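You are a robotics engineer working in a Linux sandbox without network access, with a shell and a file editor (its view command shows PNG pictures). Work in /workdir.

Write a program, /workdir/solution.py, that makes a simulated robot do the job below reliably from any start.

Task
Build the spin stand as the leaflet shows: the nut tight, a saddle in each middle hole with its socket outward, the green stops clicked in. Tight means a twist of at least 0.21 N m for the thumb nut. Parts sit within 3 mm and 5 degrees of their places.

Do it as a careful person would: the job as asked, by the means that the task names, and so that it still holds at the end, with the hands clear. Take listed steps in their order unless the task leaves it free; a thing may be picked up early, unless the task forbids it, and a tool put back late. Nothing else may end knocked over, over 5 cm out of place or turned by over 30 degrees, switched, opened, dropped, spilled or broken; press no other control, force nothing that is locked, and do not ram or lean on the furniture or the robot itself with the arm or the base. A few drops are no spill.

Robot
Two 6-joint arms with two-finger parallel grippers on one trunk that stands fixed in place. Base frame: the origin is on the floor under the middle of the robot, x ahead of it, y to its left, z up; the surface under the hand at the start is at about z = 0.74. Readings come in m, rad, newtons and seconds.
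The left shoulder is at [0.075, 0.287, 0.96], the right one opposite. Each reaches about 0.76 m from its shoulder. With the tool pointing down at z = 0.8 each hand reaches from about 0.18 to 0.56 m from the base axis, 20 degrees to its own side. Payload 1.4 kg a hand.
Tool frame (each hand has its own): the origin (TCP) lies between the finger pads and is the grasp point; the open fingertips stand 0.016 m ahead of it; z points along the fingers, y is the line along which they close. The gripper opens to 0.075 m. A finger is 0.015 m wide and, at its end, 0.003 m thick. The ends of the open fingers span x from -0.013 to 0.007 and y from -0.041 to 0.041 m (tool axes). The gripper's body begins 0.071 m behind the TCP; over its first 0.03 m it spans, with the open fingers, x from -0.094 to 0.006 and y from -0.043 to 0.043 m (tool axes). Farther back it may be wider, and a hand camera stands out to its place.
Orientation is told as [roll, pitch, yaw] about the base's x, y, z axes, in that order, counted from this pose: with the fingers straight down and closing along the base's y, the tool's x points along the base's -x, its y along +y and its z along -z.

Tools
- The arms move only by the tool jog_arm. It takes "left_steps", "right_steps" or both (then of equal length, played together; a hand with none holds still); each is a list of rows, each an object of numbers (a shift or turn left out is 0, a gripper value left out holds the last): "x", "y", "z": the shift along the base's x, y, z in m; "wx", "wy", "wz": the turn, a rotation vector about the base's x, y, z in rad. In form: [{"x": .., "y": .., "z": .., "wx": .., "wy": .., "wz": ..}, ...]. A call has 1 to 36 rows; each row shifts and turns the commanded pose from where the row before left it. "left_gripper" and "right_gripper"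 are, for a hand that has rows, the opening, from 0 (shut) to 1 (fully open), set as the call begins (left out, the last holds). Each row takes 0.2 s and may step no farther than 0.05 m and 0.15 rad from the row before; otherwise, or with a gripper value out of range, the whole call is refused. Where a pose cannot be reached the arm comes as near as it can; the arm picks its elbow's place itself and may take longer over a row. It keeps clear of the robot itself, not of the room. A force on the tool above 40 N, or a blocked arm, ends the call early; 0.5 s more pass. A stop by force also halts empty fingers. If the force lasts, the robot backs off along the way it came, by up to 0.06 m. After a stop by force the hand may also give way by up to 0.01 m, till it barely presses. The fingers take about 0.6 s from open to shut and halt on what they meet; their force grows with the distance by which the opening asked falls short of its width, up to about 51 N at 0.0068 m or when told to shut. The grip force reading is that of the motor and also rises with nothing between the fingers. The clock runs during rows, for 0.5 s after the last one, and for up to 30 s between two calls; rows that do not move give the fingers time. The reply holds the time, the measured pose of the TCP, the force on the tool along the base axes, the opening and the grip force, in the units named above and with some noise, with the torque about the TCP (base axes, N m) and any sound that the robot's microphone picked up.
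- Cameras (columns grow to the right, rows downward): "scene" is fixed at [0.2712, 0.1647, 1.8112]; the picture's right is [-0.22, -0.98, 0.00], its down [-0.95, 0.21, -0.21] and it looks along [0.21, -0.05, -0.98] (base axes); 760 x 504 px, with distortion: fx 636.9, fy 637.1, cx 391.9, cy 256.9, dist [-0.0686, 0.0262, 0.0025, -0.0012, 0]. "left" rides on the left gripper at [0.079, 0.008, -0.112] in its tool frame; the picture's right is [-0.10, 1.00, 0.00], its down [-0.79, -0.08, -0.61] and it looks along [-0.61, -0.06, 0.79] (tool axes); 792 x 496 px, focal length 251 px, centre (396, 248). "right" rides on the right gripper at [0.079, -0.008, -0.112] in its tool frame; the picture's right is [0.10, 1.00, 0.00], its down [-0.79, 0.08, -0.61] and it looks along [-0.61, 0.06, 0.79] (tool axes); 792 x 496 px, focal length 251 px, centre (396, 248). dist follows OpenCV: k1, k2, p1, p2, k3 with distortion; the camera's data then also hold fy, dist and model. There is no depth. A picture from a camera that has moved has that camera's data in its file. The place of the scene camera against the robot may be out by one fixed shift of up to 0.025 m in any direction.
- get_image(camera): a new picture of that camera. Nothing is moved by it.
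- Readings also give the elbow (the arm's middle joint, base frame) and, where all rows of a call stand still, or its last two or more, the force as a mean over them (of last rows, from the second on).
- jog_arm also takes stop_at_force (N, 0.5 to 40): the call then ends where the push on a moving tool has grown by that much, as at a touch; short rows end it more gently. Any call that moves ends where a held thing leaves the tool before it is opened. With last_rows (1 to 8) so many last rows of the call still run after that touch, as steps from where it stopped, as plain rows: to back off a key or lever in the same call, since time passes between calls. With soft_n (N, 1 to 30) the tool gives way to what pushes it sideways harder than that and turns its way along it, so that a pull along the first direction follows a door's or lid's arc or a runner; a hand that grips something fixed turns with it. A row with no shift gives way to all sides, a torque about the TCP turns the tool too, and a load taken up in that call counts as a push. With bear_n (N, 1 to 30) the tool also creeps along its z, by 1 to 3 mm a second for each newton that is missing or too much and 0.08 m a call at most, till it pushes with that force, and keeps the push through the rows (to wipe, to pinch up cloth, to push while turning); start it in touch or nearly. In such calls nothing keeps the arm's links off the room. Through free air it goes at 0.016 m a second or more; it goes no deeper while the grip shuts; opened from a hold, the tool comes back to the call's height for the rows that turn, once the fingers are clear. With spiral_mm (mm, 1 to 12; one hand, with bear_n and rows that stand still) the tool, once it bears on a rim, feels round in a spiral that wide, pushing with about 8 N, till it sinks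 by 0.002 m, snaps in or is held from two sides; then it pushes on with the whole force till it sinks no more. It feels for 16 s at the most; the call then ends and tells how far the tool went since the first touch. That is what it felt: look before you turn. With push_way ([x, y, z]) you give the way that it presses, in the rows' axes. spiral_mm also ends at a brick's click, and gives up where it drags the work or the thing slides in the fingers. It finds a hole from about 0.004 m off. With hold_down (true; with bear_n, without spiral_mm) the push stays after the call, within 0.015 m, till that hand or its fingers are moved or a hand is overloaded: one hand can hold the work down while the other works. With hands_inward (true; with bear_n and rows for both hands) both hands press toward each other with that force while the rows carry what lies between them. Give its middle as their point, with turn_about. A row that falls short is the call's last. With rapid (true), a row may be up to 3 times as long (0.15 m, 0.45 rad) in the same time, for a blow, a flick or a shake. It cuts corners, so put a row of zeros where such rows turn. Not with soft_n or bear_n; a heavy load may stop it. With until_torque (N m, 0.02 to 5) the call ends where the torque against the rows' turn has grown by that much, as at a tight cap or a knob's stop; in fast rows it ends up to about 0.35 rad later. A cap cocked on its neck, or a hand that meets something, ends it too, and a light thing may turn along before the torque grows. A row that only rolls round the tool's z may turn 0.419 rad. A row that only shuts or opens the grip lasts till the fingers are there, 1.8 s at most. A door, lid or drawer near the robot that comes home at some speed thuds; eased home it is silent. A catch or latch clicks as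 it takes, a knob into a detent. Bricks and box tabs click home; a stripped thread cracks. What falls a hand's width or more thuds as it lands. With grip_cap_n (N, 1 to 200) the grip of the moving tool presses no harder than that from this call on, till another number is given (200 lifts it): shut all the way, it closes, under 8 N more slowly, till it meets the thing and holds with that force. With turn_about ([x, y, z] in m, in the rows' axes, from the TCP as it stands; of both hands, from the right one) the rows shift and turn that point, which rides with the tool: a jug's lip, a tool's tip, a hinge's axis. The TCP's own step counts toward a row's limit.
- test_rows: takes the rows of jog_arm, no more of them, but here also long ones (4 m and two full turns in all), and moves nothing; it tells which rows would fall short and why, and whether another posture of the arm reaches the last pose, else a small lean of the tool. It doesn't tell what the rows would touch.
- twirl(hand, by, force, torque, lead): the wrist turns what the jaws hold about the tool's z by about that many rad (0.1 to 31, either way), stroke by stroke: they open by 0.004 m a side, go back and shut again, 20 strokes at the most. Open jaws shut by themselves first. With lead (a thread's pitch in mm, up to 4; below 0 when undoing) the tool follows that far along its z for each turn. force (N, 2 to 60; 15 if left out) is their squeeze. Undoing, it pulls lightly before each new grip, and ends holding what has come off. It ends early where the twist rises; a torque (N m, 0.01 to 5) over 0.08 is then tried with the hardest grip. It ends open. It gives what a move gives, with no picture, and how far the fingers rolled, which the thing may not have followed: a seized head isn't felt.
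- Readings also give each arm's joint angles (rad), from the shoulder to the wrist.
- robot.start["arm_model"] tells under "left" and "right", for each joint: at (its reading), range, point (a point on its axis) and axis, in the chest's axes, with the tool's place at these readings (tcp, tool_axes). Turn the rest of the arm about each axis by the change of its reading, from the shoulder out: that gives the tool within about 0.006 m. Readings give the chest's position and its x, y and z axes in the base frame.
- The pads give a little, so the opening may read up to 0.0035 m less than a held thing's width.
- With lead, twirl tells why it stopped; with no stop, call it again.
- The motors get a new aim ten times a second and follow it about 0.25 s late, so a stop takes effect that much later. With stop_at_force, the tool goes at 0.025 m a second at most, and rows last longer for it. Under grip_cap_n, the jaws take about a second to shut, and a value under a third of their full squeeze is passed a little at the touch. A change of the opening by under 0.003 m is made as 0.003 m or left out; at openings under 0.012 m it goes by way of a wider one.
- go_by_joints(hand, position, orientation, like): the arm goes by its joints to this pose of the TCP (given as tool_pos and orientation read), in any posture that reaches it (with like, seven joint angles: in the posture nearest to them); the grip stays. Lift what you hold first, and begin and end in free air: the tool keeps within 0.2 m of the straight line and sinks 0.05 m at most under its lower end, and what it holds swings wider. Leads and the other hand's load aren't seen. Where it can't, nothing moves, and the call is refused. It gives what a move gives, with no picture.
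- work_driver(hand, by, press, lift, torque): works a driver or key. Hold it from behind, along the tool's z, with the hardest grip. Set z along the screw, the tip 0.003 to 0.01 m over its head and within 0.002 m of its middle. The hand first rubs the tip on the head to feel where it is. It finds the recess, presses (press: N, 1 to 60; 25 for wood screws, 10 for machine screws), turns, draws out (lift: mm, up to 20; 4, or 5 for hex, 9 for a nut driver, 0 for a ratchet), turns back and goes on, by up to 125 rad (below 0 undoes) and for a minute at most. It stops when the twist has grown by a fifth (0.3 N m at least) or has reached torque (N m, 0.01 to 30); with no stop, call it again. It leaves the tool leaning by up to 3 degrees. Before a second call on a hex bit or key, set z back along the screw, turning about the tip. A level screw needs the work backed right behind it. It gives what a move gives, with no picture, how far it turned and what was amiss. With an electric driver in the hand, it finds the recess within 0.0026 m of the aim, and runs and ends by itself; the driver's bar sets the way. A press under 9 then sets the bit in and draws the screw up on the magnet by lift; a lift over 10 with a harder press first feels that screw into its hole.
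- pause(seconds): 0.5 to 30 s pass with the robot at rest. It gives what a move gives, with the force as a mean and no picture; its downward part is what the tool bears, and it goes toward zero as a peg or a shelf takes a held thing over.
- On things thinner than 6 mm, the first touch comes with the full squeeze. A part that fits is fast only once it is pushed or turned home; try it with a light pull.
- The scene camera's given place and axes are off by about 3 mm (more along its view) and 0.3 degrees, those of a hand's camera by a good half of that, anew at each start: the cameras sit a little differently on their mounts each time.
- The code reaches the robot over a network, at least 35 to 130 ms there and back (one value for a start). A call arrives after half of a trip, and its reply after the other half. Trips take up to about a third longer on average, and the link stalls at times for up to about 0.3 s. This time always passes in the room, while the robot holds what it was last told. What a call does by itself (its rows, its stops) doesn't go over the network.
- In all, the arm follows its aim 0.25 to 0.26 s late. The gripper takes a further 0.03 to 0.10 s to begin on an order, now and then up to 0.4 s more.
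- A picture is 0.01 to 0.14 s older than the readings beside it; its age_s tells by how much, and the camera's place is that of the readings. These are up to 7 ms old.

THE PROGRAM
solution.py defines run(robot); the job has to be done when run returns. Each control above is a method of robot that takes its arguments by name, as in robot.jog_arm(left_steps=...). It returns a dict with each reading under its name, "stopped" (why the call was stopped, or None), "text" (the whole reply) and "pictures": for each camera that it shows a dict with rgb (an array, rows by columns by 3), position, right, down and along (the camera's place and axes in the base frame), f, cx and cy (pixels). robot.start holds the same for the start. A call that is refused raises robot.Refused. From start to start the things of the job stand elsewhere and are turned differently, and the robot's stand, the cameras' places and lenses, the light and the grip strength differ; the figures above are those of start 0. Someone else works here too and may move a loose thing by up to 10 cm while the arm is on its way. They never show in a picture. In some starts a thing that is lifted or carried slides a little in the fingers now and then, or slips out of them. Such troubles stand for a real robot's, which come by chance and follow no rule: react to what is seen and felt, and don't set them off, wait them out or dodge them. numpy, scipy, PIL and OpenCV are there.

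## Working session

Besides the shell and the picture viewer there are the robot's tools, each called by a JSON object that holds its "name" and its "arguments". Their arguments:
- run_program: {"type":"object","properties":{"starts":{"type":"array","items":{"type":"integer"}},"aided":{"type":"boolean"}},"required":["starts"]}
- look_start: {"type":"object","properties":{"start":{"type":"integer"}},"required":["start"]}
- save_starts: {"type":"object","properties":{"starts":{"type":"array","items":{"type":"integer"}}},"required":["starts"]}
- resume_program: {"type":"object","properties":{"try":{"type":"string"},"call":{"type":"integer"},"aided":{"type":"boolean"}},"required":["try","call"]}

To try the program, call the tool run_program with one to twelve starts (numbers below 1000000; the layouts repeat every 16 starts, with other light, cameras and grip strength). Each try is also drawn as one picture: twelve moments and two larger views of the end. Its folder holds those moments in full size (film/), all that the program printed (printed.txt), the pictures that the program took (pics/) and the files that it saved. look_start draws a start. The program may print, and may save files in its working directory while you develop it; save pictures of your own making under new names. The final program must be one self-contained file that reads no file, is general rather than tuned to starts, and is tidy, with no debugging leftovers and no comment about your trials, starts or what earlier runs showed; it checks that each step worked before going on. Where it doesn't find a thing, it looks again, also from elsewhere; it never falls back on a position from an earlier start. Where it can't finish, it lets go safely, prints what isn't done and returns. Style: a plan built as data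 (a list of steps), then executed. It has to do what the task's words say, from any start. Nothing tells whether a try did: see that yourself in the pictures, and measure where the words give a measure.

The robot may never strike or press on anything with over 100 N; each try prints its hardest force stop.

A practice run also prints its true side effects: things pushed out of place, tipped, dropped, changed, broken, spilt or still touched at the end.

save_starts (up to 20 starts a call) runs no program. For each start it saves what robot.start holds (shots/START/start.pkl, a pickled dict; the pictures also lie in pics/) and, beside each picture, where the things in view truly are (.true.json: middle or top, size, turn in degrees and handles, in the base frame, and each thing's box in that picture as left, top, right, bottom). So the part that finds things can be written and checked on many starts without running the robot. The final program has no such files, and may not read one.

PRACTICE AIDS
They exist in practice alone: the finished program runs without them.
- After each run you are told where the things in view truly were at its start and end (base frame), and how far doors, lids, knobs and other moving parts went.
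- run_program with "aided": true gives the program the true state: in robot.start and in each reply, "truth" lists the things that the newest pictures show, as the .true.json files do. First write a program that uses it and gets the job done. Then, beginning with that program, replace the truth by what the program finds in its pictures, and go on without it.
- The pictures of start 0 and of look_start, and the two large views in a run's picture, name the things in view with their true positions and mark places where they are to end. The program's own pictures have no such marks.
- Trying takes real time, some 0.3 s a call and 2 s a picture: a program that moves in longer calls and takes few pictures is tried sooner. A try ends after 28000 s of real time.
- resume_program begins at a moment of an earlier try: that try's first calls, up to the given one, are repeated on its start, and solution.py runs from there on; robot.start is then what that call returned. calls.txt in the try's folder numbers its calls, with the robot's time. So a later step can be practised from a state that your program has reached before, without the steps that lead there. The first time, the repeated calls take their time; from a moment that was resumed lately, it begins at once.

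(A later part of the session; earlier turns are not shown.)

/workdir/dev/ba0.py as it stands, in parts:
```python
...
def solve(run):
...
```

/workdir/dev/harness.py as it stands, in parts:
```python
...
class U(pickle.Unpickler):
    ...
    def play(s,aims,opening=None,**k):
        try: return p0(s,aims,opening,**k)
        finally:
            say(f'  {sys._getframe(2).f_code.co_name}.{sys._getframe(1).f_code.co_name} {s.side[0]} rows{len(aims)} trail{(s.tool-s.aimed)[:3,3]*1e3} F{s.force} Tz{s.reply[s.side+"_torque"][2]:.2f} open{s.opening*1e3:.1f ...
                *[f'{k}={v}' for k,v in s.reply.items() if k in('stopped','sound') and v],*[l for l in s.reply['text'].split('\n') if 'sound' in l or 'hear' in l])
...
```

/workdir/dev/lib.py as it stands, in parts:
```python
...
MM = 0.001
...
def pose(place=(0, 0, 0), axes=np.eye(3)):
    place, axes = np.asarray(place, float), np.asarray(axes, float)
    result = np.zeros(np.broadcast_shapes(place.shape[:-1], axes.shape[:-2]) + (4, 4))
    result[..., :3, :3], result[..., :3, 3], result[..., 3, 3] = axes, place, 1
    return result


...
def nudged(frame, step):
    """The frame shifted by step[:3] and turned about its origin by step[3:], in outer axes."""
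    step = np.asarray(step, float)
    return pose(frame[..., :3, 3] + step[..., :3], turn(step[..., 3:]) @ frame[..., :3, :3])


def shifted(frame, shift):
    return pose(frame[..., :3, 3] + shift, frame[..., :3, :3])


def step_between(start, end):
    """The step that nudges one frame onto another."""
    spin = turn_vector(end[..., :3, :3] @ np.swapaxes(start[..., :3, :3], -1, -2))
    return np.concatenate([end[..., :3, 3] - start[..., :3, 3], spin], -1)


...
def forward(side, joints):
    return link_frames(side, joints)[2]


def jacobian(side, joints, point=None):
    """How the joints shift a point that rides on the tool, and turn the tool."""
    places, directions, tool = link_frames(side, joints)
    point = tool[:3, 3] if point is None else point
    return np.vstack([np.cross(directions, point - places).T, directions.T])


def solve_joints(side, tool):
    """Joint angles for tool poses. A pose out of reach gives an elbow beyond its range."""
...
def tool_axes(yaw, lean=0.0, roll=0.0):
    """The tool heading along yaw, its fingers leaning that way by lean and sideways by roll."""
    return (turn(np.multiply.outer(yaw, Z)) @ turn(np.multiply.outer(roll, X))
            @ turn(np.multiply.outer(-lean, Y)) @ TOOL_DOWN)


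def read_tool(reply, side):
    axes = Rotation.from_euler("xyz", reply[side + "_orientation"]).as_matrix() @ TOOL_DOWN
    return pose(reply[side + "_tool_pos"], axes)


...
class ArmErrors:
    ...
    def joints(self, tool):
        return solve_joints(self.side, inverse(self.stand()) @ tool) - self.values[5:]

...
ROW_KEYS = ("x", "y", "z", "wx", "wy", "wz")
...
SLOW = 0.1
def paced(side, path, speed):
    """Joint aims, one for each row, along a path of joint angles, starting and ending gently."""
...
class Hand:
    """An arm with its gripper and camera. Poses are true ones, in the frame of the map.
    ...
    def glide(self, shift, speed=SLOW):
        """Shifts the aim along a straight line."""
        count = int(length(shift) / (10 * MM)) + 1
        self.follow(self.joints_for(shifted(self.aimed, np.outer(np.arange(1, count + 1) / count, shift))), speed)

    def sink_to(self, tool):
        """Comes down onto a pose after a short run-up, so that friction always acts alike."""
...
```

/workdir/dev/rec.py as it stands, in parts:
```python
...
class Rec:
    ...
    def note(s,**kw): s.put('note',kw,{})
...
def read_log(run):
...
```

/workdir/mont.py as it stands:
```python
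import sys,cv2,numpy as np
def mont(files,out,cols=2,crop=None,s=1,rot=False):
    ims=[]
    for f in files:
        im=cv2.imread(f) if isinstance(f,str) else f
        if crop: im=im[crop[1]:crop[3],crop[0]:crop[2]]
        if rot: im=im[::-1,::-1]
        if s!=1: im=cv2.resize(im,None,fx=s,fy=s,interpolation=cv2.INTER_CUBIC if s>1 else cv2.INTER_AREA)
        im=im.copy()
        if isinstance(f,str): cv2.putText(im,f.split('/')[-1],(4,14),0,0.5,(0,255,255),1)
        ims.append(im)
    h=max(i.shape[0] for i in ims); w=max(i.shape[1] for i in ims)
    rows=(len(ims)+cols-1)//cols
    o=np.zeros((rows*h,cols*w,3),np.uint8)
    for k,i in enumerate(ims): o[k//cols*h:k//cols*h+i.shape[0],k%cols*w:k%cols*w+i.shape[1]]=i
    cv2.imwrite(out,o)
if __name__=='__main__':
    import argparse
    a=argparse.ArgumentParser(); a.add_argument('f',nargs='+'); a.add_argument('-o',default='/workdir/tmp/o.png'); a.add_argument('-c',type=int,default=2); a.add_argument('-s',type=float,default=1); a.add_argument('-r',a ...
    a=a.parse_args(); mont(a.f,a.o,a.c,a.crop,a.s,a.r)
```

View /workdir/tmp/o.png

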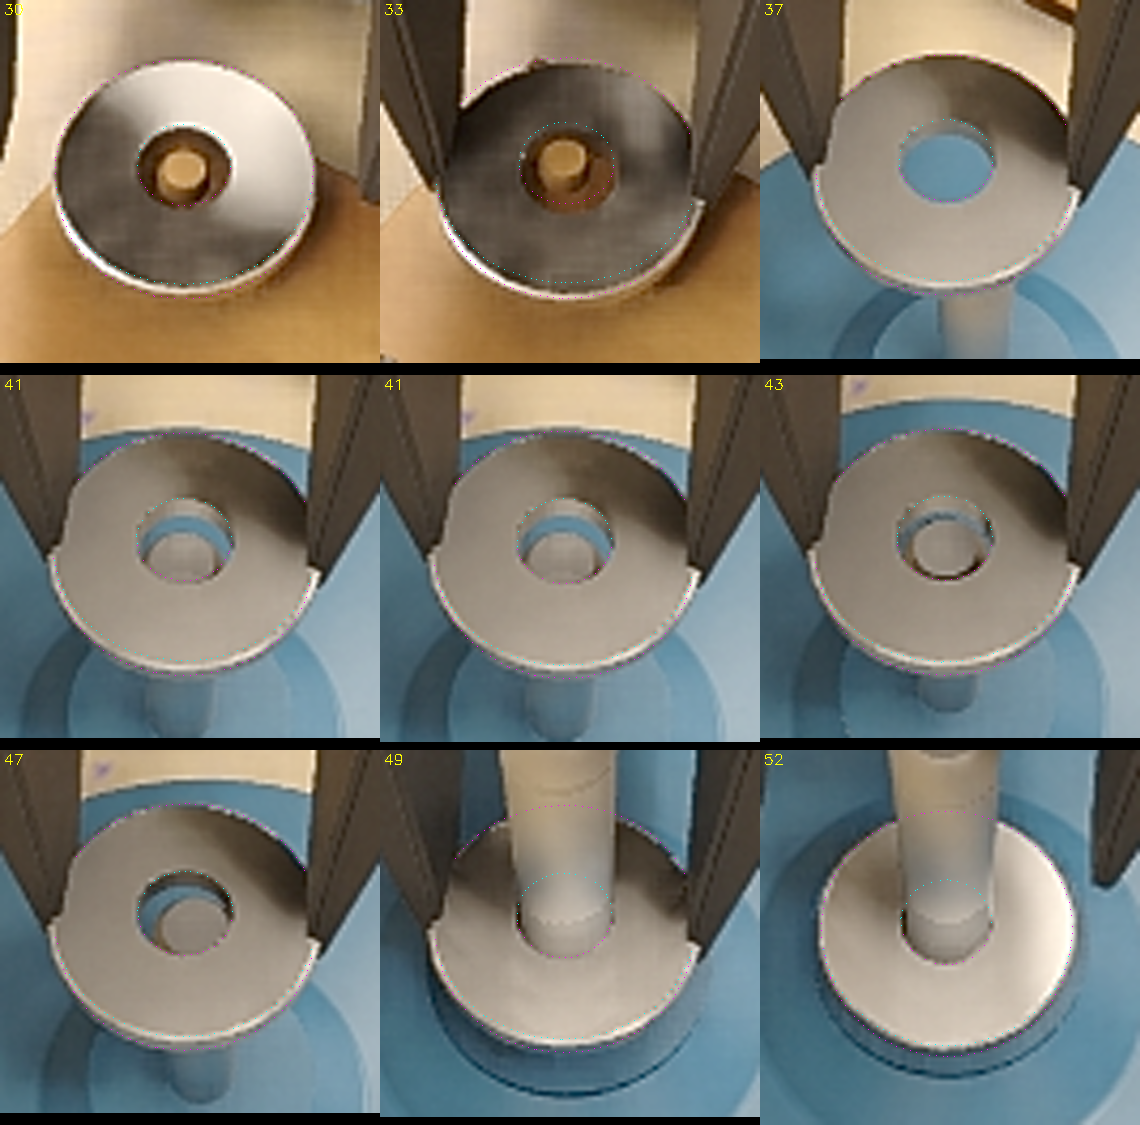

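```bash
cd /workdir; cat > dev/jt.py <<'E'
from tools import *
from rec import *
np.set_printoptions(precision=1,floatmode='fixed',formatter={'float':lambda v:f'{v:6.1f}'})
def moves(run):
    """(call, side, path of commanded joints, joints read)"""
    L=read_log(run); st=L[0][3]; cmd={h:read_tool(st,h) for h in ('left','right')}; out=[]
    for n,name,kw,r in L:
        if name=='jog_arm':
            for h in cmd:
                if h+'_steps' in kw:
                    P=[cmd[h]]
                    for row in kw[h+'_steps']: P.append(nudged(P[-1],[row.get(k,0) for k in ROW_KEYS]))
                    cmd[h]=P[-1]; out.append((n,h,solve_joints(h,np.array(P)),solve_joints(h,read_tool(r,h)),r))
    return out
if __name__=='__main__':
    a,b=map(int,sys.argv[2:4])
    for n,h,Q,q,r in moves(sys.argv[1]):
        if a<=n<=b:
            k=len(Q)-1
            while k>0 and np.abs(Q[k]-Q[k-1]).max()>1e-7: k-=1
            print(n,h[0],len(Q)-1-k,'last',(Q[-1]-Q[k])*1e3,'err',(q-Q[-1])*1e3,'F',np.array(r[h+'_force']))
E
cd dev; python3 jt.py 009_start8 36 51;  python3 jt.py 009_start8 65 77; python3 jt.py 009_start8 96 115; python3 jt.py 009_start8 135 153
```

```text
36 r 7 last [   9.0   37.0  -76.4   39.2    0.2 -488.8] err [  -3.2   -2.3   -2.9   -4.6    5.7   17.0] F [  -7.2   -5.3   -1.4]
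38 r 5 last [  -4.0  -10.0   31.3  -29.5  -25.0  -25.0] err [  -0.5    8.7  -16.0   17.2    6.6    9.6] F [   2.9    1.8   -0.5]
40 r 5 last [  -4.0  -10.0   29.3  -28.5  -25.0  -25.0] err [  -1.0   13.0  -17.6   15.5    5.1    7.2] F [   7.9    5.0   -0.7]
42 r 5 last [  -4.0  -10.0   26.1  -27.0  -25.0  -25.0] err [   0.5   14.1  -14.7   13.3   10.0   11.2] F [   8.5    5.3   -0.5]
44 r 5 last [  -4.0  -10.0   25.1  -26.5  -25.0  -25.0] err [  -0.1    8.8   -8.2   10.9    9.2    7.1] F [  -1.5   -1.3   -1.5]
46 r 8 last [   0.1    5.1   37.5  -42.6   -0.0   -0.1] err [  -2.2    3.5  -14.4   16.4    7.2    5.8] F [   2.8    1.1    1.4]
48 r 13 last [   0.5   47.1  101.9 -149.0   -0.0   -0.5] err [  -0.9   -3.2   -2.6   13.2    7.2    4.7] F [  -6.8   -4.1    1.0]
50 r 0 last [   0.0    0.0    0.0    0.0    0.0    0.0] err [  -0.6   -3.3   -3.9   14.7    9.2    6.3] F [  -0.3   -0.3    0.8]
51 r 4 last [  -0.3  -29.2  -44.4   73.6    0.0    0.3] err [  -0.1   19.3  -23.3    8.4    7.2    3.7] F [   0.4    0.7   -2.8]
65 r 11 last [ 293.2  -84.8  -52.0  153.3    3.9  229.0] err [  -3.0    3.1    4.0    0.6    4.8   -5.6] F [   0.1   -0.6   -2.3]
67 r 5 last [  -4.0  -10.0   26.6  -27.2  -25.0  -25.0] err [  -0.8    3.3    3.5    1.1    4.4    6.2] F [   8.4    4.9    0.0]
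69 r 5 last [  -4.0  -10.0   26.5  -27.2  -25.0  -25.0] err [  -1.8   10.4  -15.9   15.5    8.8   15.4] F [  -2.7   -1.4   -1.8]
71 r 5 last [  -4.0  -10.0   26.6  -27.2  -25.0  -25.0] err [  -2.2    8.6   -2.6    7.6    8.9   10.6] F [   9.3    5.0   -0.3]
73 r 5 last [  -4.0  -10.0   26.2  -27.0  -25.0  -25.0] err [  -0.8   12.4  -12.5   14.9    8.7    6.7] F [  -2.1   -0.7   -1.4]
75 r 7 last [   0.2    3.8   35.4  -39.2    0.0   -0.2] err [  -2.9   11.6  -23.3   23.4    6.7    6.6] F [  -7.4   -4.2   -0.3]
77 r 12 last [   0.7   36.5   95.3 -131.8    0.0   -0.7] err [  -1.2    7.4  -24.1   31.5    6.7    6.0] F [  -0.7   -1.3    2.6]
96 r 36 last [ 175.1  240.2 -740.7  502.9    0.1 -2739.0] err [  -6.2    1.3   -9.4   -2.6    3.9   29.8] F [  -8.8   -5.8   -2.1]
97 r 7 last [  28.2   40.6  -15.0  -25.2    0.0 -434.7] err [  -2.9    6.2   -6.5   12.7    1.7   12.8] F [   7.9    5.7    0.2]
99 r 5 last [  -4.0  -10.0   33.0  -30.3  -25.0  -25.0] err [  -4.1   11.8  -17.1   15.6   10.3   14.3] F [   1.7    0.6   -0.6]
101 r 5 last [  -4.0  -10.0   31.2  -29.4  -25.0  -25.0] err [  -3.3   15.7  -20.4   16.1    9.7   11.1] F [   8.4    4.9   -0.1]
103 r 5 last [  -4.0  -10.0   30.1  -28.9  -25.0  -25.0] err [  -2.4   12.7  -14.2   17.8    7.2   10.5] F [   1.7    2.6   -1.0]
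105 r 5 last [  -4.0  -10.0   30.8  -29.2  -25.0  -25.0] err [  -3.2   14.9  -38.9   20.9    6.7   15.7] F [  -4.2   -2.4    0.0]
107 r 5 last [  -4.0  -10.0   31.6  -29.6  -25.0  -25.0] err [  -1.4   18.7  -41.5   28.5    6.5   12.2] F [   3.2    2.0    0.2]
109 r 5 last [  -4.0  -10.0   31.1  -29.4  -25.0  -25.0] err [  -0.4   20.2  -26.3   20.5    4.9    8.2] F [   9.3    5.2   -0.9]
111 r 5 last [  -4.0  -10.0   31.3  -29.5  -25.0  -25.0] err [  -1.7   24.4  -34.0   24.4    5.5   12.6] F [   5.0    3.6   -1.4]
113 r 7 last [   0.2    0.5   37.8  -38.3    0.0   -0.2] err [  -1.1   22.3  -36.4   26.0    4.5   11.9] F [   5.1    3.6    1.1]
115 r 11 last [   0.7   25.6  103.5 -129.1    0.0   -0.7] err [  -1.3    5.8  -19.6   19.6    5.5   10.0] F [  -0.7   -0.6    1.8]
135 l 18 last [-767.0   35.4 -365.7  314.6   -2.4 -211.6] err [  -1.0  -13.8   27.9  -21.5    7.8   11.4] F [  -6.2    3.7   -2.4]
137 l 6 last [  -4.0  -11.4   50.0  -38.6  -25.0  -25.0] err [   1.5    1.1    3.1    7.6   13.0    6.4] F [   7.6   -4.8    2.2]
139 l 5 last [  -4.0  -10.0   41.1  -34.1  -25.0  -25.0] err [  -1.2   11.9   -7.3   13.1   11.8    9.7] F [   9.3   -5.3   -0.5]
141 l 5 last [  -4.0  -10.0   42.7  -34.9  -25.0  -25.0] err [   0.6    6.9   -1.8    7.1   10.5    8.2] F [   4.2   -2.7   -2.0]
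143 l 5 last [  -4.0  -10.0   42.9  -35.0  -25.0  -25.0] err [   1.2    1.6   11.6   -0.7   12.3    5.7] F [   4.7   -2.8   -1.4]
145 l 5 last [  -4.0  -10.0   42.0  -34.6  -25.0  -25.0] err [   0.6    8.8    1.8    4.5   11.1    6.1] F [   9.2   -5.6   -0.6]
147 l 5 last [  -4.0  -10.0   43.7  -35.4  -25.0  -25.0] err [   0.4    7.6   -2.7   10.5   11.0    9.9] F [   3.4   -1.1   -1.6]
149 l 5 last [  -4.0  -10.0   44.0  -35.6  -25.0  -25.0] err [   2.1   -0.5    4.0    6.5    9.2    3.8] F [   1.0   -0.5   -1.4]
151 l 12 last [  -0.1   -9.4   73.4  -64.0    0.0    0.1] err [   1.3   -0.0   14.9   -5.0   10.2    3.6] F [  10.1   -5.8    0.0]
153 l 11 last [  -0.3    4.6  134.3 -138.8    0.0    0.3] err [   1.7   -0.8   -1.6   12.0   10.1    1.2] F [   0.3    0.6    0.0]
```

```bash
cd /workdir/dev; cat > ../tmp/t2.py <<'E'
import sys; sys.path.insert(0,'/workdir/dev')
from jt import *
for n,h,Q,q,r in moves('009_start8'):
    if h=='right' and (25<=n<=51 or 96<=n<=118):
        e=step_between(forward(h,Q[-1]),forward(h,q))
        print(n,'cart err',e*1e3,'q',q,'F',np.array(r[h+'_force']), [l for l in r['text'].split('\n') if not l.startswith(('left','right_','chest','time','right joints'))])
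E
python3 ../tmp/t2.py
```

```text
25 cart err [   0.1    2.1    3.0   15.4   -4.8  -18.1] q [   0.5    0.8   -0.4   -0.4    0.0    1.6] F [  -1.4    0.3    1.0] []
27 cart err [  -1.2    1.5    1.8    8.4    8.1    7.4] q [   0.5    0.9   -0.3   -0.6    0.0    1.6] F [  -5.7   -2.4    1.8] []
29 cart err [  -1.9    1.7    1.1    4.8    9.6    9.9] q [   0.5    0.9   -0.3   -0.6    0.0    1.6] F [  -6.4   -3.4    1.4] []
31 cart err [  -1.0    2.2    1.7    6.3    7.0    7.9] q [   0.5    0.9   -0.3   -0.6    0.0    1.6] F [  -0.4    0.2    3.2] []
32 cart err [  -0.9    1.8    1.2    5.7    4.2    7.9] q [   0.5    0.9   -0.3   -0.6    0.0    1.6] F [   3.7    3.6    3.8] []
34 cart err [  -0.4    1.9   -3.9    7.5    3.1    7.9] q [   0.5    0.9   -0.3   -0.6    0.0    1.6] F [   0.0    0.5   -2.6] []
35 cart err [   1.3    0.9    2.3   11.3   -8.2   20.9] q [   0.6    1.1   -0.8   -0.2    0.0   -1.1] F [  -8.6   -5.4   -1.2] []
36 cart err [   1.6    0.2    2.1   10.3   -5.2   13.7] q [   0.6    1.1   -0.9   -0.2    0.0   -1.6] F [  -7.2   -5.3   -1.4] []
38 cart err [  -1.9   -0.2    0.2    0.7   11.9    8.9] q [   0.6    1.1   -0.9   -0.2    0.0   -1.6] F [   2.9    1.8   -0.5] []
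40 cart err [  -1.3   -0.4   -1.6   -1.2   11.9    6.1] q [   0.6    1.1   -0.9   -0.2    0.0   -1.6] F [   7.9    5.0   -0.7] []
42 cart err [  -2.4    0.7   -2.5    2.4   15.5   11.6] q [   0.5    1.1   -0.8   -0.3    0.1   -1.6] F [   8.5    5.3   -0.5] []
44 cart err [  -2.4    0.3   -1.7    2.1   14.3    7.0] q [   0.5    1.0   -0.8   -0.3    0.1   -1.6] F [  -1.5   -1.3   -1.5] []
46 cart err [  -0.7   -0.3    2.3    3.5    8.1    3.7] q [   0.5    1.0   -0.7   -0.3    0.1   -1.6] F [   2.8    1.1    1.4] []
48 cart err [  -2.1   -0.4    2.5    2.4    9.9    3.8] q [   0.5    1.1   -0.6   -0.5    0.1   -1.6] F [  -6.8   -4.1    1.0] []
50 cart err [  -2.4   -0.0    3.0    4.1   10.9    5.8] q [   0.5    1.1   -0.6   -0.5    0.1   -1.6] F [  -0.3   -0.3    0.8] []
51 cart err [   0.6    1.7   -3.1    4.0    7.3    3.6] q [   0.5    1.1   -0.7   -0.4    0.1   -1.6] F [   0.4    0.7   -2.8] []
96 cart err [   2.9   -1.6    1.6    9.3   -6.7   23.5] q [   0.5    1.1   -0.9   -0.1   -0.0   -1.1] F [  -8.8   -5.8   -2.1] []
97 cart err [  -1.7   -2.4   -1.2   -4.9   11.7    9.9] q [   0.6    1.1   -0.9   -0.2   -0.0   -1.6] F [   7.9    5.7    0.2] []
99 cart err [  -1.2   -1.1   -0.9    3.8   14.5    9.7] q [   0.6    1.1   -0.9   -0.2    0.0   -1.6] F [   1.7    0.6   -0.6] []
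101 cart err [  -1.1   -0.7   -2.0    2.4   15.0    7.6] q [   0.6    1.1   -0.9   -0.2    0.0   -1.6] F [   8.4    4.9   -0.1] []
103 cart err [  -2.3   -1.5   -2.2   -2.4   17.7    7.9] q [   0.6    1.1   -0.9   -0.2    0.0   -1.6] F [   1.7    2.6   -1.0] []
105 cart err [   1.8    0.5    2.8    7.6    1.0   12.4] q [   0.6    1.1   -0.9   -0.2    0.0   -1.6] F [  -4.2   -2.4    0.0] []
107 cart err [  -0.0    0.4    1.7    2.9    8.4   10.5] q [   0.6    1.1   -0.9   -0.2    0.0   -1.6] F [   3.2    2.0    0.2] []
109 cart err [  -1.5   -0.2   -2.9   -3.2   14.8    7.6] q [   0.6    1.1   -0.9   -0.2    0.0   -1.6] F [   9.3    5.2   -0.9] []
111 cart err [  -1.0   -0.6   -3.0   -2.8   15.5   10.7] q [   0.6    1.1   -0.9   -0.2    0.0   -1.6] F [   5.0    3.6   -1.4] []
113 cart err [  -0.6   -0.2   -1.4   -2.1   12.4   10.7] q [   0.6    1.1   -0.9   -0.2    0.0   -1.6] F [   5.1    3.6    1.1] []
115 cart err [  -0.7   -0.1    2.4    1.9    7.8    8.6] q [   0.6    1.1   -0.7   -0.3    0.0   -1.6] F [  -0.7   -0.6    1.8] []
117 cart err [  -0.1    0.5    2.3    2.6    4.7    8.5] q [   0.6    1.1   -0.7   -0.4    0.0   -1.6] F [  -3.2   -1.7    2.2] []
118 cart err [   0.7    0.5   -4.2    2.4    7.0    6.6] q [   0.6    1.1   -0.8   -0.3    0.0   -1.6] F [   0.9    1.3   -2.3] []
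```

```bash
cd /workdir/dev; cat > ../tmp/t3.py <<'E'
import sys; sys.path.insert(0,'/workdir/dev')
from jt import *
D=[]
for run in ('009_start8','008_start0','007_start1','007_start2'):
    for n,h,Q,q,r in moves(run):
        e=step_between(forward(h,q),forward(h,Q[-1])); J=jacobian(h,q); W=np.r_[r[h+'_force'],r[h+'_torque']]
        if np.abs(e[:3]).max()<0.008: D.append((e,J,-J.T@W,Q[-1]-q,q,np.array(r[h+'_joint angles'])))
print(len(D)); T=np.array([d[2] for d in D]); print('tau sd',T.std(0)*1e3, 'max',np.abs(T).max(0)*1e3)
A=np.array([d[3] for d in D]); q=np.array([d[4] for d in D]); R=np.array([d[5] for d in D])
print(np.c_[q*1e3,R*1e3][20:24])
def score(A):
    k=(A*T).sum(0)/(A*A).sum(0); return k,1-((T-A*k)**2).sum(0)/(T**2).sum(0)
k,r2=score(A); print('exact',k,r2*100)
for w in (0.1,0.3,1):
  for lam in (0.02,0.05,0.1,0.2):
    S=np.r_[1,1,1,w,w,w]
    A=np.array([np.linalg.solve((S[:,None]*J).T@(S[:,None]*J)+lam**2*np.eye(6),(S[:,None]*J).T@(S*e)) for e,J,*_ in D])
    k,r2=score(A); print(w,lam,k,r2*100)
E
python3 ../tmp/t3.py
```

```text
266
tau sd [ 296.1 1028.2 1441.0 1188.3  110.4  160.3] max [ 842.5 5669.9 3640.5 2784.0  273.9  533.3]
[[ 559.2 1092.3 -900.0 -185.4    2.0 -1575.2  560.0 1094.0    0.0  665.0 1389.0 1569.0 1574.0]
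 [ 558.1 1108.9 -883.5 -188.5   17.2 -1576.4  559.0 1107.0    0.0  691.0 1381.0 1553.0 1578.0]
 [ 557.6 1094.0 -856.9 -213.3   18.3 -1581.2  557.0 1093.0    0.0  716.0 1358.0 1553.0 1583.0]
 [ 543.7 1069.4 -805.9 -252.6   69.9 -1557.0  545.0 1070.0    0.0  763.0 1319.0 1501.0 1557.0]]
exact [  15.1   17.3   16.9   -0.1    3.8    4.2] [   1.0    1.4    1.5    0.0    7.6    6.7]
0.1 0.02 [  15.4   43.5   16.2    8.1    4.1    4.4] [   1.0    5.3    0.5    0.4    7.9    6.8]
0.1 0.05 [  14.5   79.2  -18.9   23.2    5.6    5.6] [   0.8   12.7    0.2    1.5    9.4    6.8]
0.1 0.1 [  10.7   95.4  -67.5   38.7   10.5    9.3] [   0.5   15.9    1.8    2.3   12.5    6.8]
0.1 0.2 [   9.4  114.7 -102.0   51.7   23.1   22.2] [   0.4   14.7    3.1    2.0   15.8    6.2]
0.3 0.02 [  15.1   24.8   17.1    2.3    3.8    4.2] [   1.0    2.4    1.0    0.0    7.6    6.7]
0.3 0.05 [  14.7   47.7   13.9    8.1    4.0    4.4] [   0.9    5.7    0.3    0.4    7.8    6.7]
0.3 0.1 [  11.5   75.7  -23.7   15.6    4.6    5.0] [   0.5   10.1    0.3    0.8    8.5    6.8]
0.3 0.2 [   3.0  102.0 -103.1   22.8    6.8    7.3] [   0.0   11.3    3.0    0.8    9.9    6.8]
1 0.02 [  15.1   21.8   16.8    1.4    3.8    4.2] [   1.0    2.0    1.1    0.0    7.6    6.7]
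1 0.05 [  14.5   37.8   16.2    5.2    3.8    4.2] [   0.9    4.1    0.5    0.2    7.6    6.7]
1 0.1 [  11.4   60.8   -4.6    9.4    3.9    4.5] [   0.5    7.1    0.0    0.4    7.7    6.7]
1 0.2 [   0.7   81.4 -100.2   11.2    4.2    5.2] [   0.0    7.5    2.7    0.3    8.1    6.7]
```

```bash
cd /workdir; cat > solution.py <<'E'
import sys; sys.path.insert(0,'/workdir/dev')
from harness import *
def run(robot):
    rec=Rec(robot); h=Hand(rec,'right')
    def to(T,speed=1): h.play(paced(h.side,[h.aim,h.errors.joints(T)],speed))
    for r in (0.465,0.38):
        T0=pose((0.06+r,-0.3,0.85),tool_axes(0.0)); to(shifted(T0,0.04*Z)); to(T0,0.3)
        for ax,name in ((X,'rad'),(Z,'ver')):
            for i in list(range(1,7))+list(range(5,-7,-1))+list(range(-5,1)):
                to(shifted(T0,i*MM*ax),SLOW); rec.note(tag=name,r=r,i=i)
        for up,out in ((7,0),(20,0),(7,5)):
            for rep in range(4):
                pre=shifted(T0,np.array([(-1)**rep*15,0,30])*MM); to(pre,0.5)
                h.play(np.vstack([paced(h.side,[h.aim,h.errors.joints(shifted(T0,np.array([out,0,up])*MM))],0.3)]))
                to(T0,SLOW); rec.note(tag=f'run{up},{out}',r=r,i=rep)
                to(shifted(T0,-7*MM*Z),SLOW/2); rec.note(tag=f'  then',r=r,i=rep)
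E
cat > tmp/t4.py <<'E'
import sys; sys.path.insert(0,'/workdir/dev')
from jt import *
run=sys.argv[1]; M={m[0]:m for m in moves(run)}
for n,name,kw,r in read_log(run):
    if name=='note':
        _,h,Q,q,r=M[n]; e=step_between(forward(h,Q[-1]),forward(h,q))
        print(kw['r'],f"{kw['tag']:8}{kw['i']:3}",e[[0,2,4]]*1e3,(q-Q[-1])[1:4]*1e3)
E
```

```text
(no output)
```

{"name": "run_program", "arguments": {"starts": [8]}}

```text
start 8: the program ran to its end; ended at 290 s after 196 calls; force stops 0; side effects: none; picture: runs/010_start8/film.png
truly, at the start (base frame, m): bearing ring middle [0.483, -0.115, 0.76], turned -90.0 degrees; ball cage middle [0.553, -0.115, 0.761], turned -90.0 degrees; bearing ring middle [0.483, -0.185, 0.76], turned -90.0 degrees; red hub middle [0.551, 0.369, 0.778], turned -14.0 degrees; silver arm middle [0.628, 0.178, 0.757], turned -90.0 degrees; black arm middle [0.628, -0.158, 0.757], turned -90.0 degrees; clamp disc middle [0.553, -0.185, 0.76], turned -90.0 degrees; yellow saddle middle [0.333, 0.105, 0.749], turned -65.0 degrees; yellow saddle middle [0.367, 0.317, 0.749], turned 49.0 degrees; yellow saddle middle [0.568, 0.155, 0.749], turned -151.0 degrees; yellow saddle middle [0.474, 0.203, 0.749], turned 1.0 degrees; thumb nut middle [0.313, -0.168, 0.746], turned 19.0 degrees; green stop peg middle [0.691, -0.16, 0.748], turned -173.0 degrees; green stop peg middle [0.332, -0.277, 0.748], turned -96.0 degrees; green stop peg middle [0.704, -0.243, 0.748], turned -90.0 degrees; green stop peg middle [0.358, -0.386, 0.748], turned -50.0 degrees
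truly, at the end (base frame, m): bearing ring middle [0.483, -0.115, 0.76], turned -90.0 degrees; ball cage middle [0.553, -0.115, 0.761], turned -90.0 degrees; bearing ring middle [0.483, -0.185, 0.76], turned -90.0 degrees; red hub middle [0.551, 0.369, 0.778], turned -14.0 degrees; silver arm middle [0.628, 0.178, 0.757], turned -90.0 degrees; black arm middle [0.628, -0.158, 0.757], turned -90.0 degrees; clamp disc middle [0.553, -0.185, 0.76], turned -90.0 degrees; yellow saddle middle [0.333, 0.105, 0.749], turned -65.0 degrees; yellow saddle middle [0.367, 0.317, 0.749], turned 49.0 degrees; yellow saddle middle [0.568, 0.155, 0.749], turned -151.0 degrees; yellow saddle middle [0.474, 0.203, 0.749], turned 1.0 degrees; thumb nut middle [0.313, -0.168, 0.746], turned 19.0 degrees; green stop peg middle [0.691, -0.16, 0.748], turned -173.0 degrees; green stop peg middle [0.332, -0.277, 0.748], turned -96.0 degrees; green stop peg middle [0.704, -0.243, 0.748], turned -90.0 degrees; green stop peg middle [0.358, -0.386, 0.748], turned -50.0 degrees
```

```bash
cd /workdir; python3 tmp/t4.py 010_start8 > tmp/a.txt; paste <(grep ^0.465 tmp/a.txt | cut -c7-) <(grep ^0.38 tmp/a.txt | cut -c17-)
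```

```text
rad       1 [ -25.3   31.1   -0.0] [-180.3  219.2  -39.3]	 [ -25.9   35.6    0.0] [-131.4   66.3   64.8]
rad       2 [ -24.5   32.9   -7.0] [-189.9  229.7  -47.3]	 [ -25.4   34.9    0.0] [-129.0   65.8   62.8]
rad       3 [ -23.9   33.9  -13.0] [-198.9  242.6  -57.2]	 [ -25.3   33.8    0.0] [-127.5   68.4   58.7]
rad       4 [ -23.9   33.8  -14.0] [-205.9  256.9  -65.6]	 [ -24.0   34.5   -5.0] [-127.9   65.9   56.7]
rad       5 [ -24.5   33.1  -14.0] [-216.7  281.2  -79.1]	 [ -25.1   34.3   -5.0] [-132.1   73.7   53.0]
rad       6 [ -24.0   33.4  -14.0] [-219.4  286.6  -81.8]	 [ -26.0   33.7   -3.0] [-132.8   78.2   51.3]
rad       5 [ -23.1   33.6  -14.0] [-206.0  259.3  -67.9]	 [ -25.3   33.6   -2.0] [-129.0   72.2   54.5]
rad       4 [ -22.0   33.6  -14.0] [-192.5  232.9  -54.9]	 [ -25.1   33.2    0.0] [-126.0   69.1   56.7]
rad       3 [ -26.0   30.0    4.0] [-186.9  238.6  -48.2]	 [ -25.0   32.6    4.0] [-121.0   63.9   60.8]
rad       2 [ -26.8   30.6    5.0] [-186.4  234.3  -43.4]	 [ -26.8   31.2    7.0] [-123.6   73.8   56.5]
rad       1 [ -26.3   30.3    5.0] [-179.1  221.1  -37.4]	 [ -25.9   31.7    5.0] [-122.8   69.7   57.8]
rad       0 [ -26.2   30.4    5.0] [-174.9  212.0  -32.5]	 [ -25.7   31.7    7.0] [-119.9   65.1   61.5]
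rad      -1 [ -27.1   29.2    7.0] [-174.5  215.3  -34.3]	 [ -25.9   32.6    5.0] [-123.6   66.4   61.9]
rad      -2 [ -27.0   30.1    4.0] [-175.8  212.8  -33.4]	 [ -25.9   31.6    7.0] [-120.9   66.1   61.5]
rad      -3 [ -27.8   29.3    7.0] [-173.4  211.1  -31.2]	 [ -25.4   32.6    3.0] [-123.6   65.0   61.2]
rad      -4 [ -26.6   29.3    5.0] [-166.6  197.5  -26.4]	 [ -25.7   31.4    7.0] [-119.8   64.3   62.1]
rad      -5 [ -26.7   29.5    5.0] [-165.4  193.8  -23.8]	 [ -25.0   32.1    5.0] [-119.5   60.2   64.0]
rad      -6 [ -27.3   31.3    5.0] [-167.2  189.1  -17.4]	 [ -25.4   32.2    7.0] [-119.3   59.3   66.6]
rad      -5 [ -25.4   33.2   -5.0] [-172.1  189.7  -23.1]	 [ -26.3   32.1    7.0] [-122.4   65.0   64.1]
rad      -4 [ -24.7   33.5  -10.0] [-177.5  198.2  -31.3]	 [ -26.3   32.3    4.0] [-125.6   69.0   60.3]
rad      -3 [ -23.7   33.8  -14.0] [-179.8  201.5  -36.2]	 [ -26.1   32.9    0.0] [-129.5   72.3   56.9]
rad      -2 [ -23.5   33.2  -14.0] [-181.3  207.4  -40.7]	 [ -24.6   33.8   -7.0] [-131.1   70.5   53.4]
rad      -1 [ -24.0   33.3  -14.0] [-186.9  218.3  -45.9]	 [ -23.3   33.4   -8.0] [-126.6   65.4   52.8]
rad       0 [ -22.6   33.8  -16.0] [-183.9  211.5  -44.1]	 [ -24.2   33.4   -8.0] [-130.1   71.3   50.4]
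ver       1 [ -24.7   31.1   -7.0] [-184.4  224.5  -47.7]	 [ -22.9   33.6  -12.0] [-129.0   68.0   48.6]
ver       2 [ -24.0   31.1   -9.0] [-183.6  222.9  -48.7]	 [ -22.8   33.4  -10.0] [-126.2   64.7   51.0]
ver       3 [ -24.0   31.5  -11.0] [-187.0  227.4  -51.9]	 [ -23.2   32.6   -9.0] [-125.9   67.6   48.8]
ver       4 [ -23.8   31.6  -11.0] [-186.6  226.2  -51.2]	 [ -23.2   32.6   -9.0] [-125.6   67.0   49.1]
ver       5 [ -23.4   32.5  -12.0] [-185.9  221.3  -48.0]	 [ -23.1   32.4   -7.0] [-122.7   63.7   51.6]
ver       6 [ -23.1   32.6  -12.0] [-184.0  217.6  -46.1]	 [ -23.4   31.6   -7.0] [-123.0   67.3   48.4]
ver       5 [ -23.2   33.6  -12.0] [-183.9  213.3  -41.9]	 [ -23.4   32.7   -7.0] [-124.2   64.8   52.1]
ver       4 [ -24.2   33.6   -9.0] [-185.3  216.3  -40.5]	 [ -23.3   33.5   -7.0] [-124.9   62.7   54.9]
ver       3 [ -24.3   34.2   -7.0] [-182.1  208.2  -33.7]	 [ -24.3   33.8   -3.0] [-125.5   63.2   59.1]
ver       2 [ -24.4   34.8   -7.0] [-181.8  205.3  -31.0]	 [ -25.9   33.6    1.0] [-127.6   68.1   60.3]
ver       1 [ -25.5   34.6   -3.0] [-183.0  208.8  -29.4]	 [ -25.8   34.5    1.0] [-128.4   65.6   63.5]
ver       0 [ -24.6   34.9   -5.0] [-179.5  200.8  -26.9]	 [ -26.1   34.3    1.0] [-130.0   69.0   61.7]
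ver      -1 [ -25.5   34.0   -2.0] [-180.6  206.9  -28.9]	 [ -25.4   35.0   -2.0] [-131.0   67.3   61.4]
ver      -2 [ -25.1   34.8   -3.0] [-179.1  200.6  -25.2]	 [ -25.4   34.8   -2.0] [-130.9   68.0   60.6]
ver      -3 [ -26.7   32.6    2.0] [-181.5  214.6  -31.5]	 [ -25.4   34.8   -4.0] [-132.9   70.9   57.8]
ver      -4 [ -26.2   32.7   -2.0] [-184.3  218.6  -36.9]	 [ -25.4   34.9   -3.0] [-132.2   69.7   59.3]
ver      -5 [ -26.8   31.7    2.0] [-181.8  218.6  -35.3]	 [ -25.9   34.7   -2.0] [-133.5   72.7   58.4]
ver      -6 [ -26.5   31.9   -0.0] [-182.4  218.7  -36.7]	 [ -26.0   34.6    0.0] [-132.2   71.5   60.2]
ver      -5 [ -26.9   30.5    2.0] [-182.4  224.5  -40.6]	 [ -25.9   33.6   -2.0] [-132.4   75.6   54.4]
ver      -4 [ -26.4   30.1   -2.0] [-185.7  231.6  -48.5]	 [ -25.4   33.4   -4.0] [-132.0   75.3   52.3]
ver      -3 [ -25.4   30.1   -3.0] [-181.6  224.0  -45.9]	 [ -24.3   33.2   -5.0] [-127.9   69.5   53.1]
ver      -2 [ -24.9   30.3   -6.0] [-183.3  225.7  -49.0]	 [ -23.7   32.7   -9.0] [-128.9   72.3   47.2]
ver      -1 [ -24.6   30.1   -7.0] [-182.9  225.8  -50.4]	 [ -23.7   31.7   -7.0] [-125.7   71.6   46.6]
ver       0 [ -24.8   29.6   -7.0] [-185.0  231.7  -54.2]	 [ -22.3   32.7  -10.0] [-124.1   64.5   49.2]
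run7,0    0 [ -26.3   31.0    5.0] [-175.6  210.9  -30.5]	 [ -25.7   33.4    2.0] [-126.0   66.6   61.0]
  then    0 [ -27.3   30.2    5.0] [-179.1  220.2  -36.3]	 [ -25.1   36.0   -4.0] [-134.0   68.0   61.6]
run7,0    1 [ -25.6   33.5   -0.0] [-178.5  205.3  -27.2]	 [ -26.0   35.0   -2.0] [-132.8   70.0   60.5]
  then    1 [ -26.9   32.8    5.0] [-176.6  205.2  -23.9]	 [ -25.6   34.7   -4.0] [-134.7   74.5   55.9]
run7,0    2 [ -26.6   30.0    5.0] [-177.4  218.1  -36.0]	 [ -25.8   33.3    2.0] [-126.9   68.5   60.0]
  then    2 [ -26.7   30.6    3.0] [-178.7  217.4  -36.1]	 [ -25.4   35.3   -3.0] [-133.8   70.9   59.6]
run7,0    3 [ -27.2   32.9    2.0] [-186.2  222.3  -34.4]	 [ -24.5   36.6   -4.0] [-130.2   59.1   66.7]
  then    3 [ -26.3   33.9   -2.0] [-184.2  213.6  -31.7]	 [ -25.3   35.8   -4.0] [-134.7   70.0   60.4]
run20,0   0 [ -25.5   31.6    0.0] [-177.7  211.3  -34.0]	 [ -25.7   35.0   -2.0] [-131.5   68.0   61.2]
  then    0 [ -26.4   31.5    1.0] [-179.5  215.1  -34.9]	 [ -25.4   35.3   -4.0] [-134.5   71.7   58.5]
run20,0   1 [ -26.7   32.8    2.0] [-182.6  216.1  -31.7]	 [ -26.4   34.9   -2.0] [-134.3   72.8   59.2]
  then    1 [ -26.2   33.1    0.0] [-180.1  209.6  -29.7]	 [ -27.0   34.5   -0.0] [-135.9   78.0   57.6]
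run20,0   2 [ -26.8   30.8    5.0] [-178.4  216.8  -33.7]	 [ -26.7   34.9   -2.0] [-135.4   74.5   58.7]
  then    2 [ -25.2   34.1   -4.0] [-179.8  204.4  -28.8]	 [ -26.3   34.6   -0.0] [-133.4   73.6   59.5]
run20,0   3 [ -25.5   33.4   -2.0] [-180.7  209.5  -31.0]	 [ -26.0   33.4   -2.0] [-131.2   74.0   54.8]
  then    3 [ -27.0   31.6    5.0] [-177.4  211.4  -29.3]	 [ -26.9   33.8    2.0] [-133.4   77.3   57.7]
run7,5    0 [ -26.5   30.0   11.0] [-167.4  200.7  -22.4]	 [ -27.2   31.1    7.0] [-125.0   75.4   56.2]
  then    0 [ -26.3   31.7    9.0] [-166.7  192.0  -16.4]	 [ -26.7   33.3    2.0] [-132.0   77.2   56.5]
run7,5    1 [ -26.6   30.1    9.0] [-171.1  206.9  -26.9]	 [ -25.9   31.8    7.0] [-120.6   65.7   61.5]
  then    1 [ -25.5   32.9    4.0] [-169.2  191.0  -18.2]	 [ -26.3   33.5    2.0] [-130.6   74.0   58.2]
run7,5    2 [ -26.5   30.7    5.0] [-176.9  214.3  -32.8]	 [ -26.3   30.7    7.0] [-121.3   71.3   56.5]
  then    2 [ -26.1   31.7    5.0] [-172.1  201.2  -24.5]	 [ -25.7   34.0   -2.0] [-132.5   74.3   55.9]
run7,5    3 [ -25.4   31.1    9.0] [-162.7  187.2  -15.8]	 [ -26.6   30.9    4.0] [-125.6   76.7   52.5]
  then    3 [ -26.2   31.6    9.0] [-166.3  191.7  -16.7]	 [ -25.7   33.1   -4.0] [-133.7   79.4   49.8]
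```

```bash
cd /workdir; python3 - <<'E'
import sys; sys.path.insert(0,'dev')
from jt import *
for n,h,Q,q,r in moves('010_start8')[:2]: print(Q[-1]*1e3,q*1e3,r['stopped'],[l for l in r['text'].split('\n') if not l.startswith(('left','right_','chest','time','right joints'))])
E
cat > solution.py <<'E'
import sys; sys.path.insert(0,'/workdir/dev')
from harness import *
def run(robot):
    rec=Rec(robot); h=Hand(rec,'right'); rng=np.random.default_rng(0)
    def to(T,speed=1): h.play(paced(h.side,[h.aim,h.errors.joints(T)],speed))
    for r,yaw in ((0.49,-1.57),(0.41,0.0)):
        T0=pose((0.06+r,-0.3,0.85),tool_axes(yaw)); to(T0,0.5)
        for mode in ('still','slow','mid','fast'):
            for rep in range(6):
                to(shifted(T0,np.r_[rng.uniform(-8,3),rng.uniform(-8,8),12]*MM),0.5)
                h.sink_to(T0); rec.note(tag=mode,r=r,i=rep)
                if mode=='still':
                    for k in range(3): h.play([h.aim]*3); rec.note(tag='+',r=r,i=k)
                else:
                    for k in range(2): h.glide(-5*MM*Z,{'slow':SLOW/4,'mid':SLOW,'fast':1}[mode]); rec.note(tag='+',r=r,i=k)
E
cat > tmp/t4.py <<'E'
import sys; sys.path.insert(0,'/workdir/dev')
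from jt import *
np.set_printoptions(formatter={'float':lambda v:f'{v:4.1f}'})
run=sys.argv[1]; M={m[0]:m for m in moves(run)}
for n,name,kw,r in read_log(run):
    if name=='note':
        _,h,Q,q,r=M[n]; e=step_between(forward(h,Q[-1]),forward(h,q))
        print('' if kw['tag']=='+' else f"\n{kw['r']} {kw['tag']:5}",e[:3]*1e3,end='')
E
```

```text
[   0.0 1223.8 -1318.5   82.5   -0.0   -0.0] [  81.3  962.7 -941.7  -45.5    4.9  -88.3] None ['right hand out of reach, approached as far as the arm can: row 8 (row 8: joint 4 at its end (1 is at the shoulder); short by 0.009 m and 0.0 rad)']
[   0.0 1116.0 -932.7 -183.3   -0.0   -0.0] [  82.7  943.4 -724.6 -212.2    5.6  -84.7] None []
```

{"name": "run_program", "arguments": {"starts": [8]}}

```text
start 8: the program ran to its end; ended at 325 s after 206 calls; force stops 0; side effects: none; picture: runs/011_start8/film.png
truly, at the start (base frame, m): bearing ring middle [0.483, -0.115, 0.76], turned -90.0 degrees; ball cage middle [0.553, -0.115, 0.761], turned -90.0 degrees; bearing ring middle [0.483, -0.185, 0.76], turned -90.0 degrees; red hub middle [0.551, 0.369, 0.778], turned -14.0 degrees; silver arm middle [0.628, 0.178, 0.757], turned -90.0 degrees; black arm middle [0.628, -0.158, 0.757], turned -90.0 degrees; clamp disc middle [0.553, -0.185, 0.76], turned -90.0 degrees; yellow saddle middle [0.333, 0.105, 0.749], turned -65.0 degrees; yellow saddle middle [0.367, 0.317, 0.749], turned 49.0 degrees; yellow saddle middle [0.568, 0.155, 0.749], turned -151.0 degrees; yellow saddle middle [0.474, 0.203, 0.749], turned 1.0 degrees; thumb nut middle [0.313, -0.168, 0.746], turned 19.0 degrees; green stop peg middle [0.691, -0.16, 0.748], turned -173.0 degrees; green stop peg middle [0.332,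 -0.277, 0.748], turned -96.0 degrees; green stop peg middle [0.704, -0.243, 0.748], turned -90.0 degrees; green stop peg middle [0.358, -0.386, 0.748], turned -50.0 degrees
truly, at the end (base frame, m): bearing ring middle [0.483, -0.115, 0.76], turned -90.0 degrees; ball cage middle [0.553, -0.115, 0.761], turned -90.0 degrees; bearing ring middle [0.483, -0.185, 0.76], turned -90.0 degrees; red hub middle [0.551, 0.369, 0.778], turned -14.0 degrees; silver arm middle [0.628, 0.178, 0.757], turned -90.0 degrees; black arm middle [0.628, -0.158, 0.757], turned -90.0 degrees; clamp disc middle [0.553, -0.185, 0.76], turned -90.0 degrees; yellow saddle middle [0.333, 0.105, 0.749], turned -65.0 degrees; yellow saddle middle [0.367, 0.317, 0.749], turned 49.0 degrees; yellow saddle middle [0.568, 0.155, 0.749], turned -151.0 degrees; yellow saddle middle [0.474, 0.203, 0.749], turned 1.0 degrees; thumb nut middle [0.313, -0.168, 0.746], turned 19.0 degrees; green stop peg middle [0.691, -0.16, 0.748], turned -173.0 degrees; green stop peg middle [0.332, -0.277, 0.748], turned -96.0 degrees; green stop peg middle [0.704, -0.243, 0.748], turned -90.0 degrees; green stop peg middle [0.358, -0.386, 0.748], turned -50.0 degrees
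```

```bash
cd /workdir; python3 tmp/t4.py 011_start8
```

```text
0.49 still [-0.6  1.4  1.7] [-0.5  1.3  1.7] [-0.5  1.3  1.6] [-0.4  1.3  1.6]
0.49 still [-1.7  1.4  2.2] [-1.6  1.4  2.1] [-1.6  1.4  2.0] [-1.7  1.4  2.0]
0.49 still [-3.1  2.0 -1.1] [-2.9  2.0 -1.1] [-2.9  2.0 -1.1] [-2.9  1.9 -1.0]
0.49 still [-1.2  2.7  1.8] [-1.1  2.6  1.8] [-1.0  2.6  1.8] [-1.0  2.6  1.8]
0.49 still [-1.9  1.9  0.4] [-1.4  1.7  0.4] [-1.5  1.7  0.4] [-1.5  1.7  0.4]
0.49 still [-0.6  2.1  3.2] [-0.6  2.1  3.0] [-0.6  2.1  2.9] [-0.6  2.1  2.8]
0.49 slow  [-1.3  1.3  2.7] [-2.3  1.6  1.8] [-0.8  2.4  3.8]
0.49 slow  [-1.1  1.5  3.3] [-0.8  1.3  2.7] [-0.4  1.3  4.0]
0.49 slow  [-1.1  1.9  3.6] [-1.4  1.4  2.5] [-0.5  2.0  3.3]
0.49 slow  [-0.6  1.0  2.9] [-1.5  1.3  2.1] [-0.4  1.1  3.4]
0.49 slow  [-1.4  2.0  3.0] [-1.4  1.4  3.0] [-0.7  1.0  4.3]
0.49 slow  [-1.5  1.2  4.4] [-2.0  1.9  2.3] [-0.8  0.9  3.8]
0.49 mid   [-0.6  1.7  4.8] [ 0.3  1.6  5.1] [-0.9  1.4  4.2]
0.49 mid   [-0.5  2.0  4.4] [ 0.0  1.6  5.0] [-0.7  2.1  4.1]
0.49 mid   [-2.9  2.8  1.7] [-2.2  2.2  4.0] [-1.6  1.8  4.9]
0.49 mid   [-0.6  2.8  5.0] [-0.7  2.2  5.5] [-0.5  1.6  5.9]
0.49 mid   [-0.9  1.4  3.8] [-0.7  1.1  5.6] [-0.8  2.2  4.9]
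0.49 mid   [-0.8  2.0  4.0] [-0.8  1.4  5.8] [-0.9  1.5  5.3]
0.49 fast  [-0.4  1.5  3.9] [-1.5  0.9  3.6] [-0.9  1.6  4.8]
0.49 fast  [-0.7  2.1  4.7] [-1.0  1.9  5.5] [-1.6  2.2  5.2]
0.49 fast  [-0.3  1.2  5.8] [-0.3  1.3  6.9] [-1.4  1.6  5.5]
0.49 fast  [-0.2  1.8  6.7] [ 0.2  1.7  6.8] [ 0.3  2.2  5.9]
0.49 fast  [ 0.2  1.8  5.2] [ 0.3  1.6  6.4] [-0.6  1.7  5.7]
0.49 fast  [-1.0  1.9  5.9] [-0.1  1.1  7.0] [-0.0  1.8  7.0]
0.41 still [ 0.7  2.4  5.7] [ 0.9  2.4  5.5] [ 0.8  2.3  5.4] [ 0.7  2.3  5.3]
0.41 still [-0.6  0.9  5.6] [-0.6  0.9  5.3] [-0.7  0.9  5.2] [-0.8  0.9  5.1]
0.41 still [-0.3  1.7  6.6] [-0.3  1.7  6.2] [-0.4  1.7  6.1] [-0.4  1.8  6.0]
0.41 still [-1.8  2.6  5.7] [-1.6  2.7  5.5] [-1.6  2.7  5.4] [-1.6  2.7  5.3]
0.41 still [ 0.8  2.5  5.7] [ 0.8  2.3  5.6] [ 0.8  2.3  5.5] [ 0.8  2.2  5.4]
0.41 still [ 0.9  1.3  5.9] [ 0.9  1.3  5.8] [ 0.8  1.3  5.7] [ 0.8  1.3  5.6]
0.41 slow  [-0.3  1.1  5.5] [-0.3  1.8  5.5] [-1.3  3.4  4.8]
0.41 slow  [-0.2  2.8  5.7] [ 0.0  2.1  5.8] [ 0.2  2.3  6.2]
0.41 slow  [ 0.1  2.7  5.6] [ 0.1  3.4  5.9] [ 0.4  2.0  6.0]
0.41 slow  [ 0.1  2.7  6.1] [-0.1  2.9  6.5] [ 0.5  3.1  5.8]
0.41 slow  [-0.1  3.0  5.7] [ 0.3  2.8  5.8] [ 0.0  3.0  6.0]
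0.41 slow  [ 0.0  3.5  5.0] [ 1.2  3.4  5.3] [-0.2  2.8  5.4]
0.41 mid   [ 1.6  3.8  6.0] [ 0.7  3.4  5.6] [-0.2  3.2  5.4]
0.41 mid   [ 0.8  3.5  5.9] [ 0.8  3.2  6.0] [ 1.2  3.5  5.9]
0.41 mid   [ 1.0  3.2  6.1] [ 0.9  3.3  5.8] [ 1.2  3.3  6.0]
0.41 mid   [ 1.1  3.3  5.2] [ 2.2  3.6  6.6] [ 1.8  3.9  7.3]
0.41 mid   [ 0.5  2.9  6.0] [ 0.6  3.1  6.5] [ 0.0  3.3  5.0]
0.41 mid   [ 0.1  3.2  5.5] [ 1.1  2.8  6.0] [ 1.6  3.0  6.4]
0.41 fast  [-1.0  3.7  5.5] [ 0.4  4.5  6.0] [ 0.4  4.6  6.5]
0.41 fast  [ 2.1  3.4  6.7] [ 1.4  3.8  7.4] [ 0.8  3.7  6.7]
0.41 fast  [ 0.3  3.2  5.1] [ 0.4  3.1  6.7] [ 0.3  3.3  6.5]
0.41 fast  [ 1.7  4.7  6.4] [ 1.2  3.5  6.8] [ 1.1  3.9  6.4]
0.41 fast  [ 0.7  4.2  6.1] [ 0.6  3.6  6.7] [ 0.7  3.8  7.2]
0.41 fast  [ 1.6  4.0  5.5] [ 1.8  3.9  5.5] [ 2.0  4.0  5.5]
```

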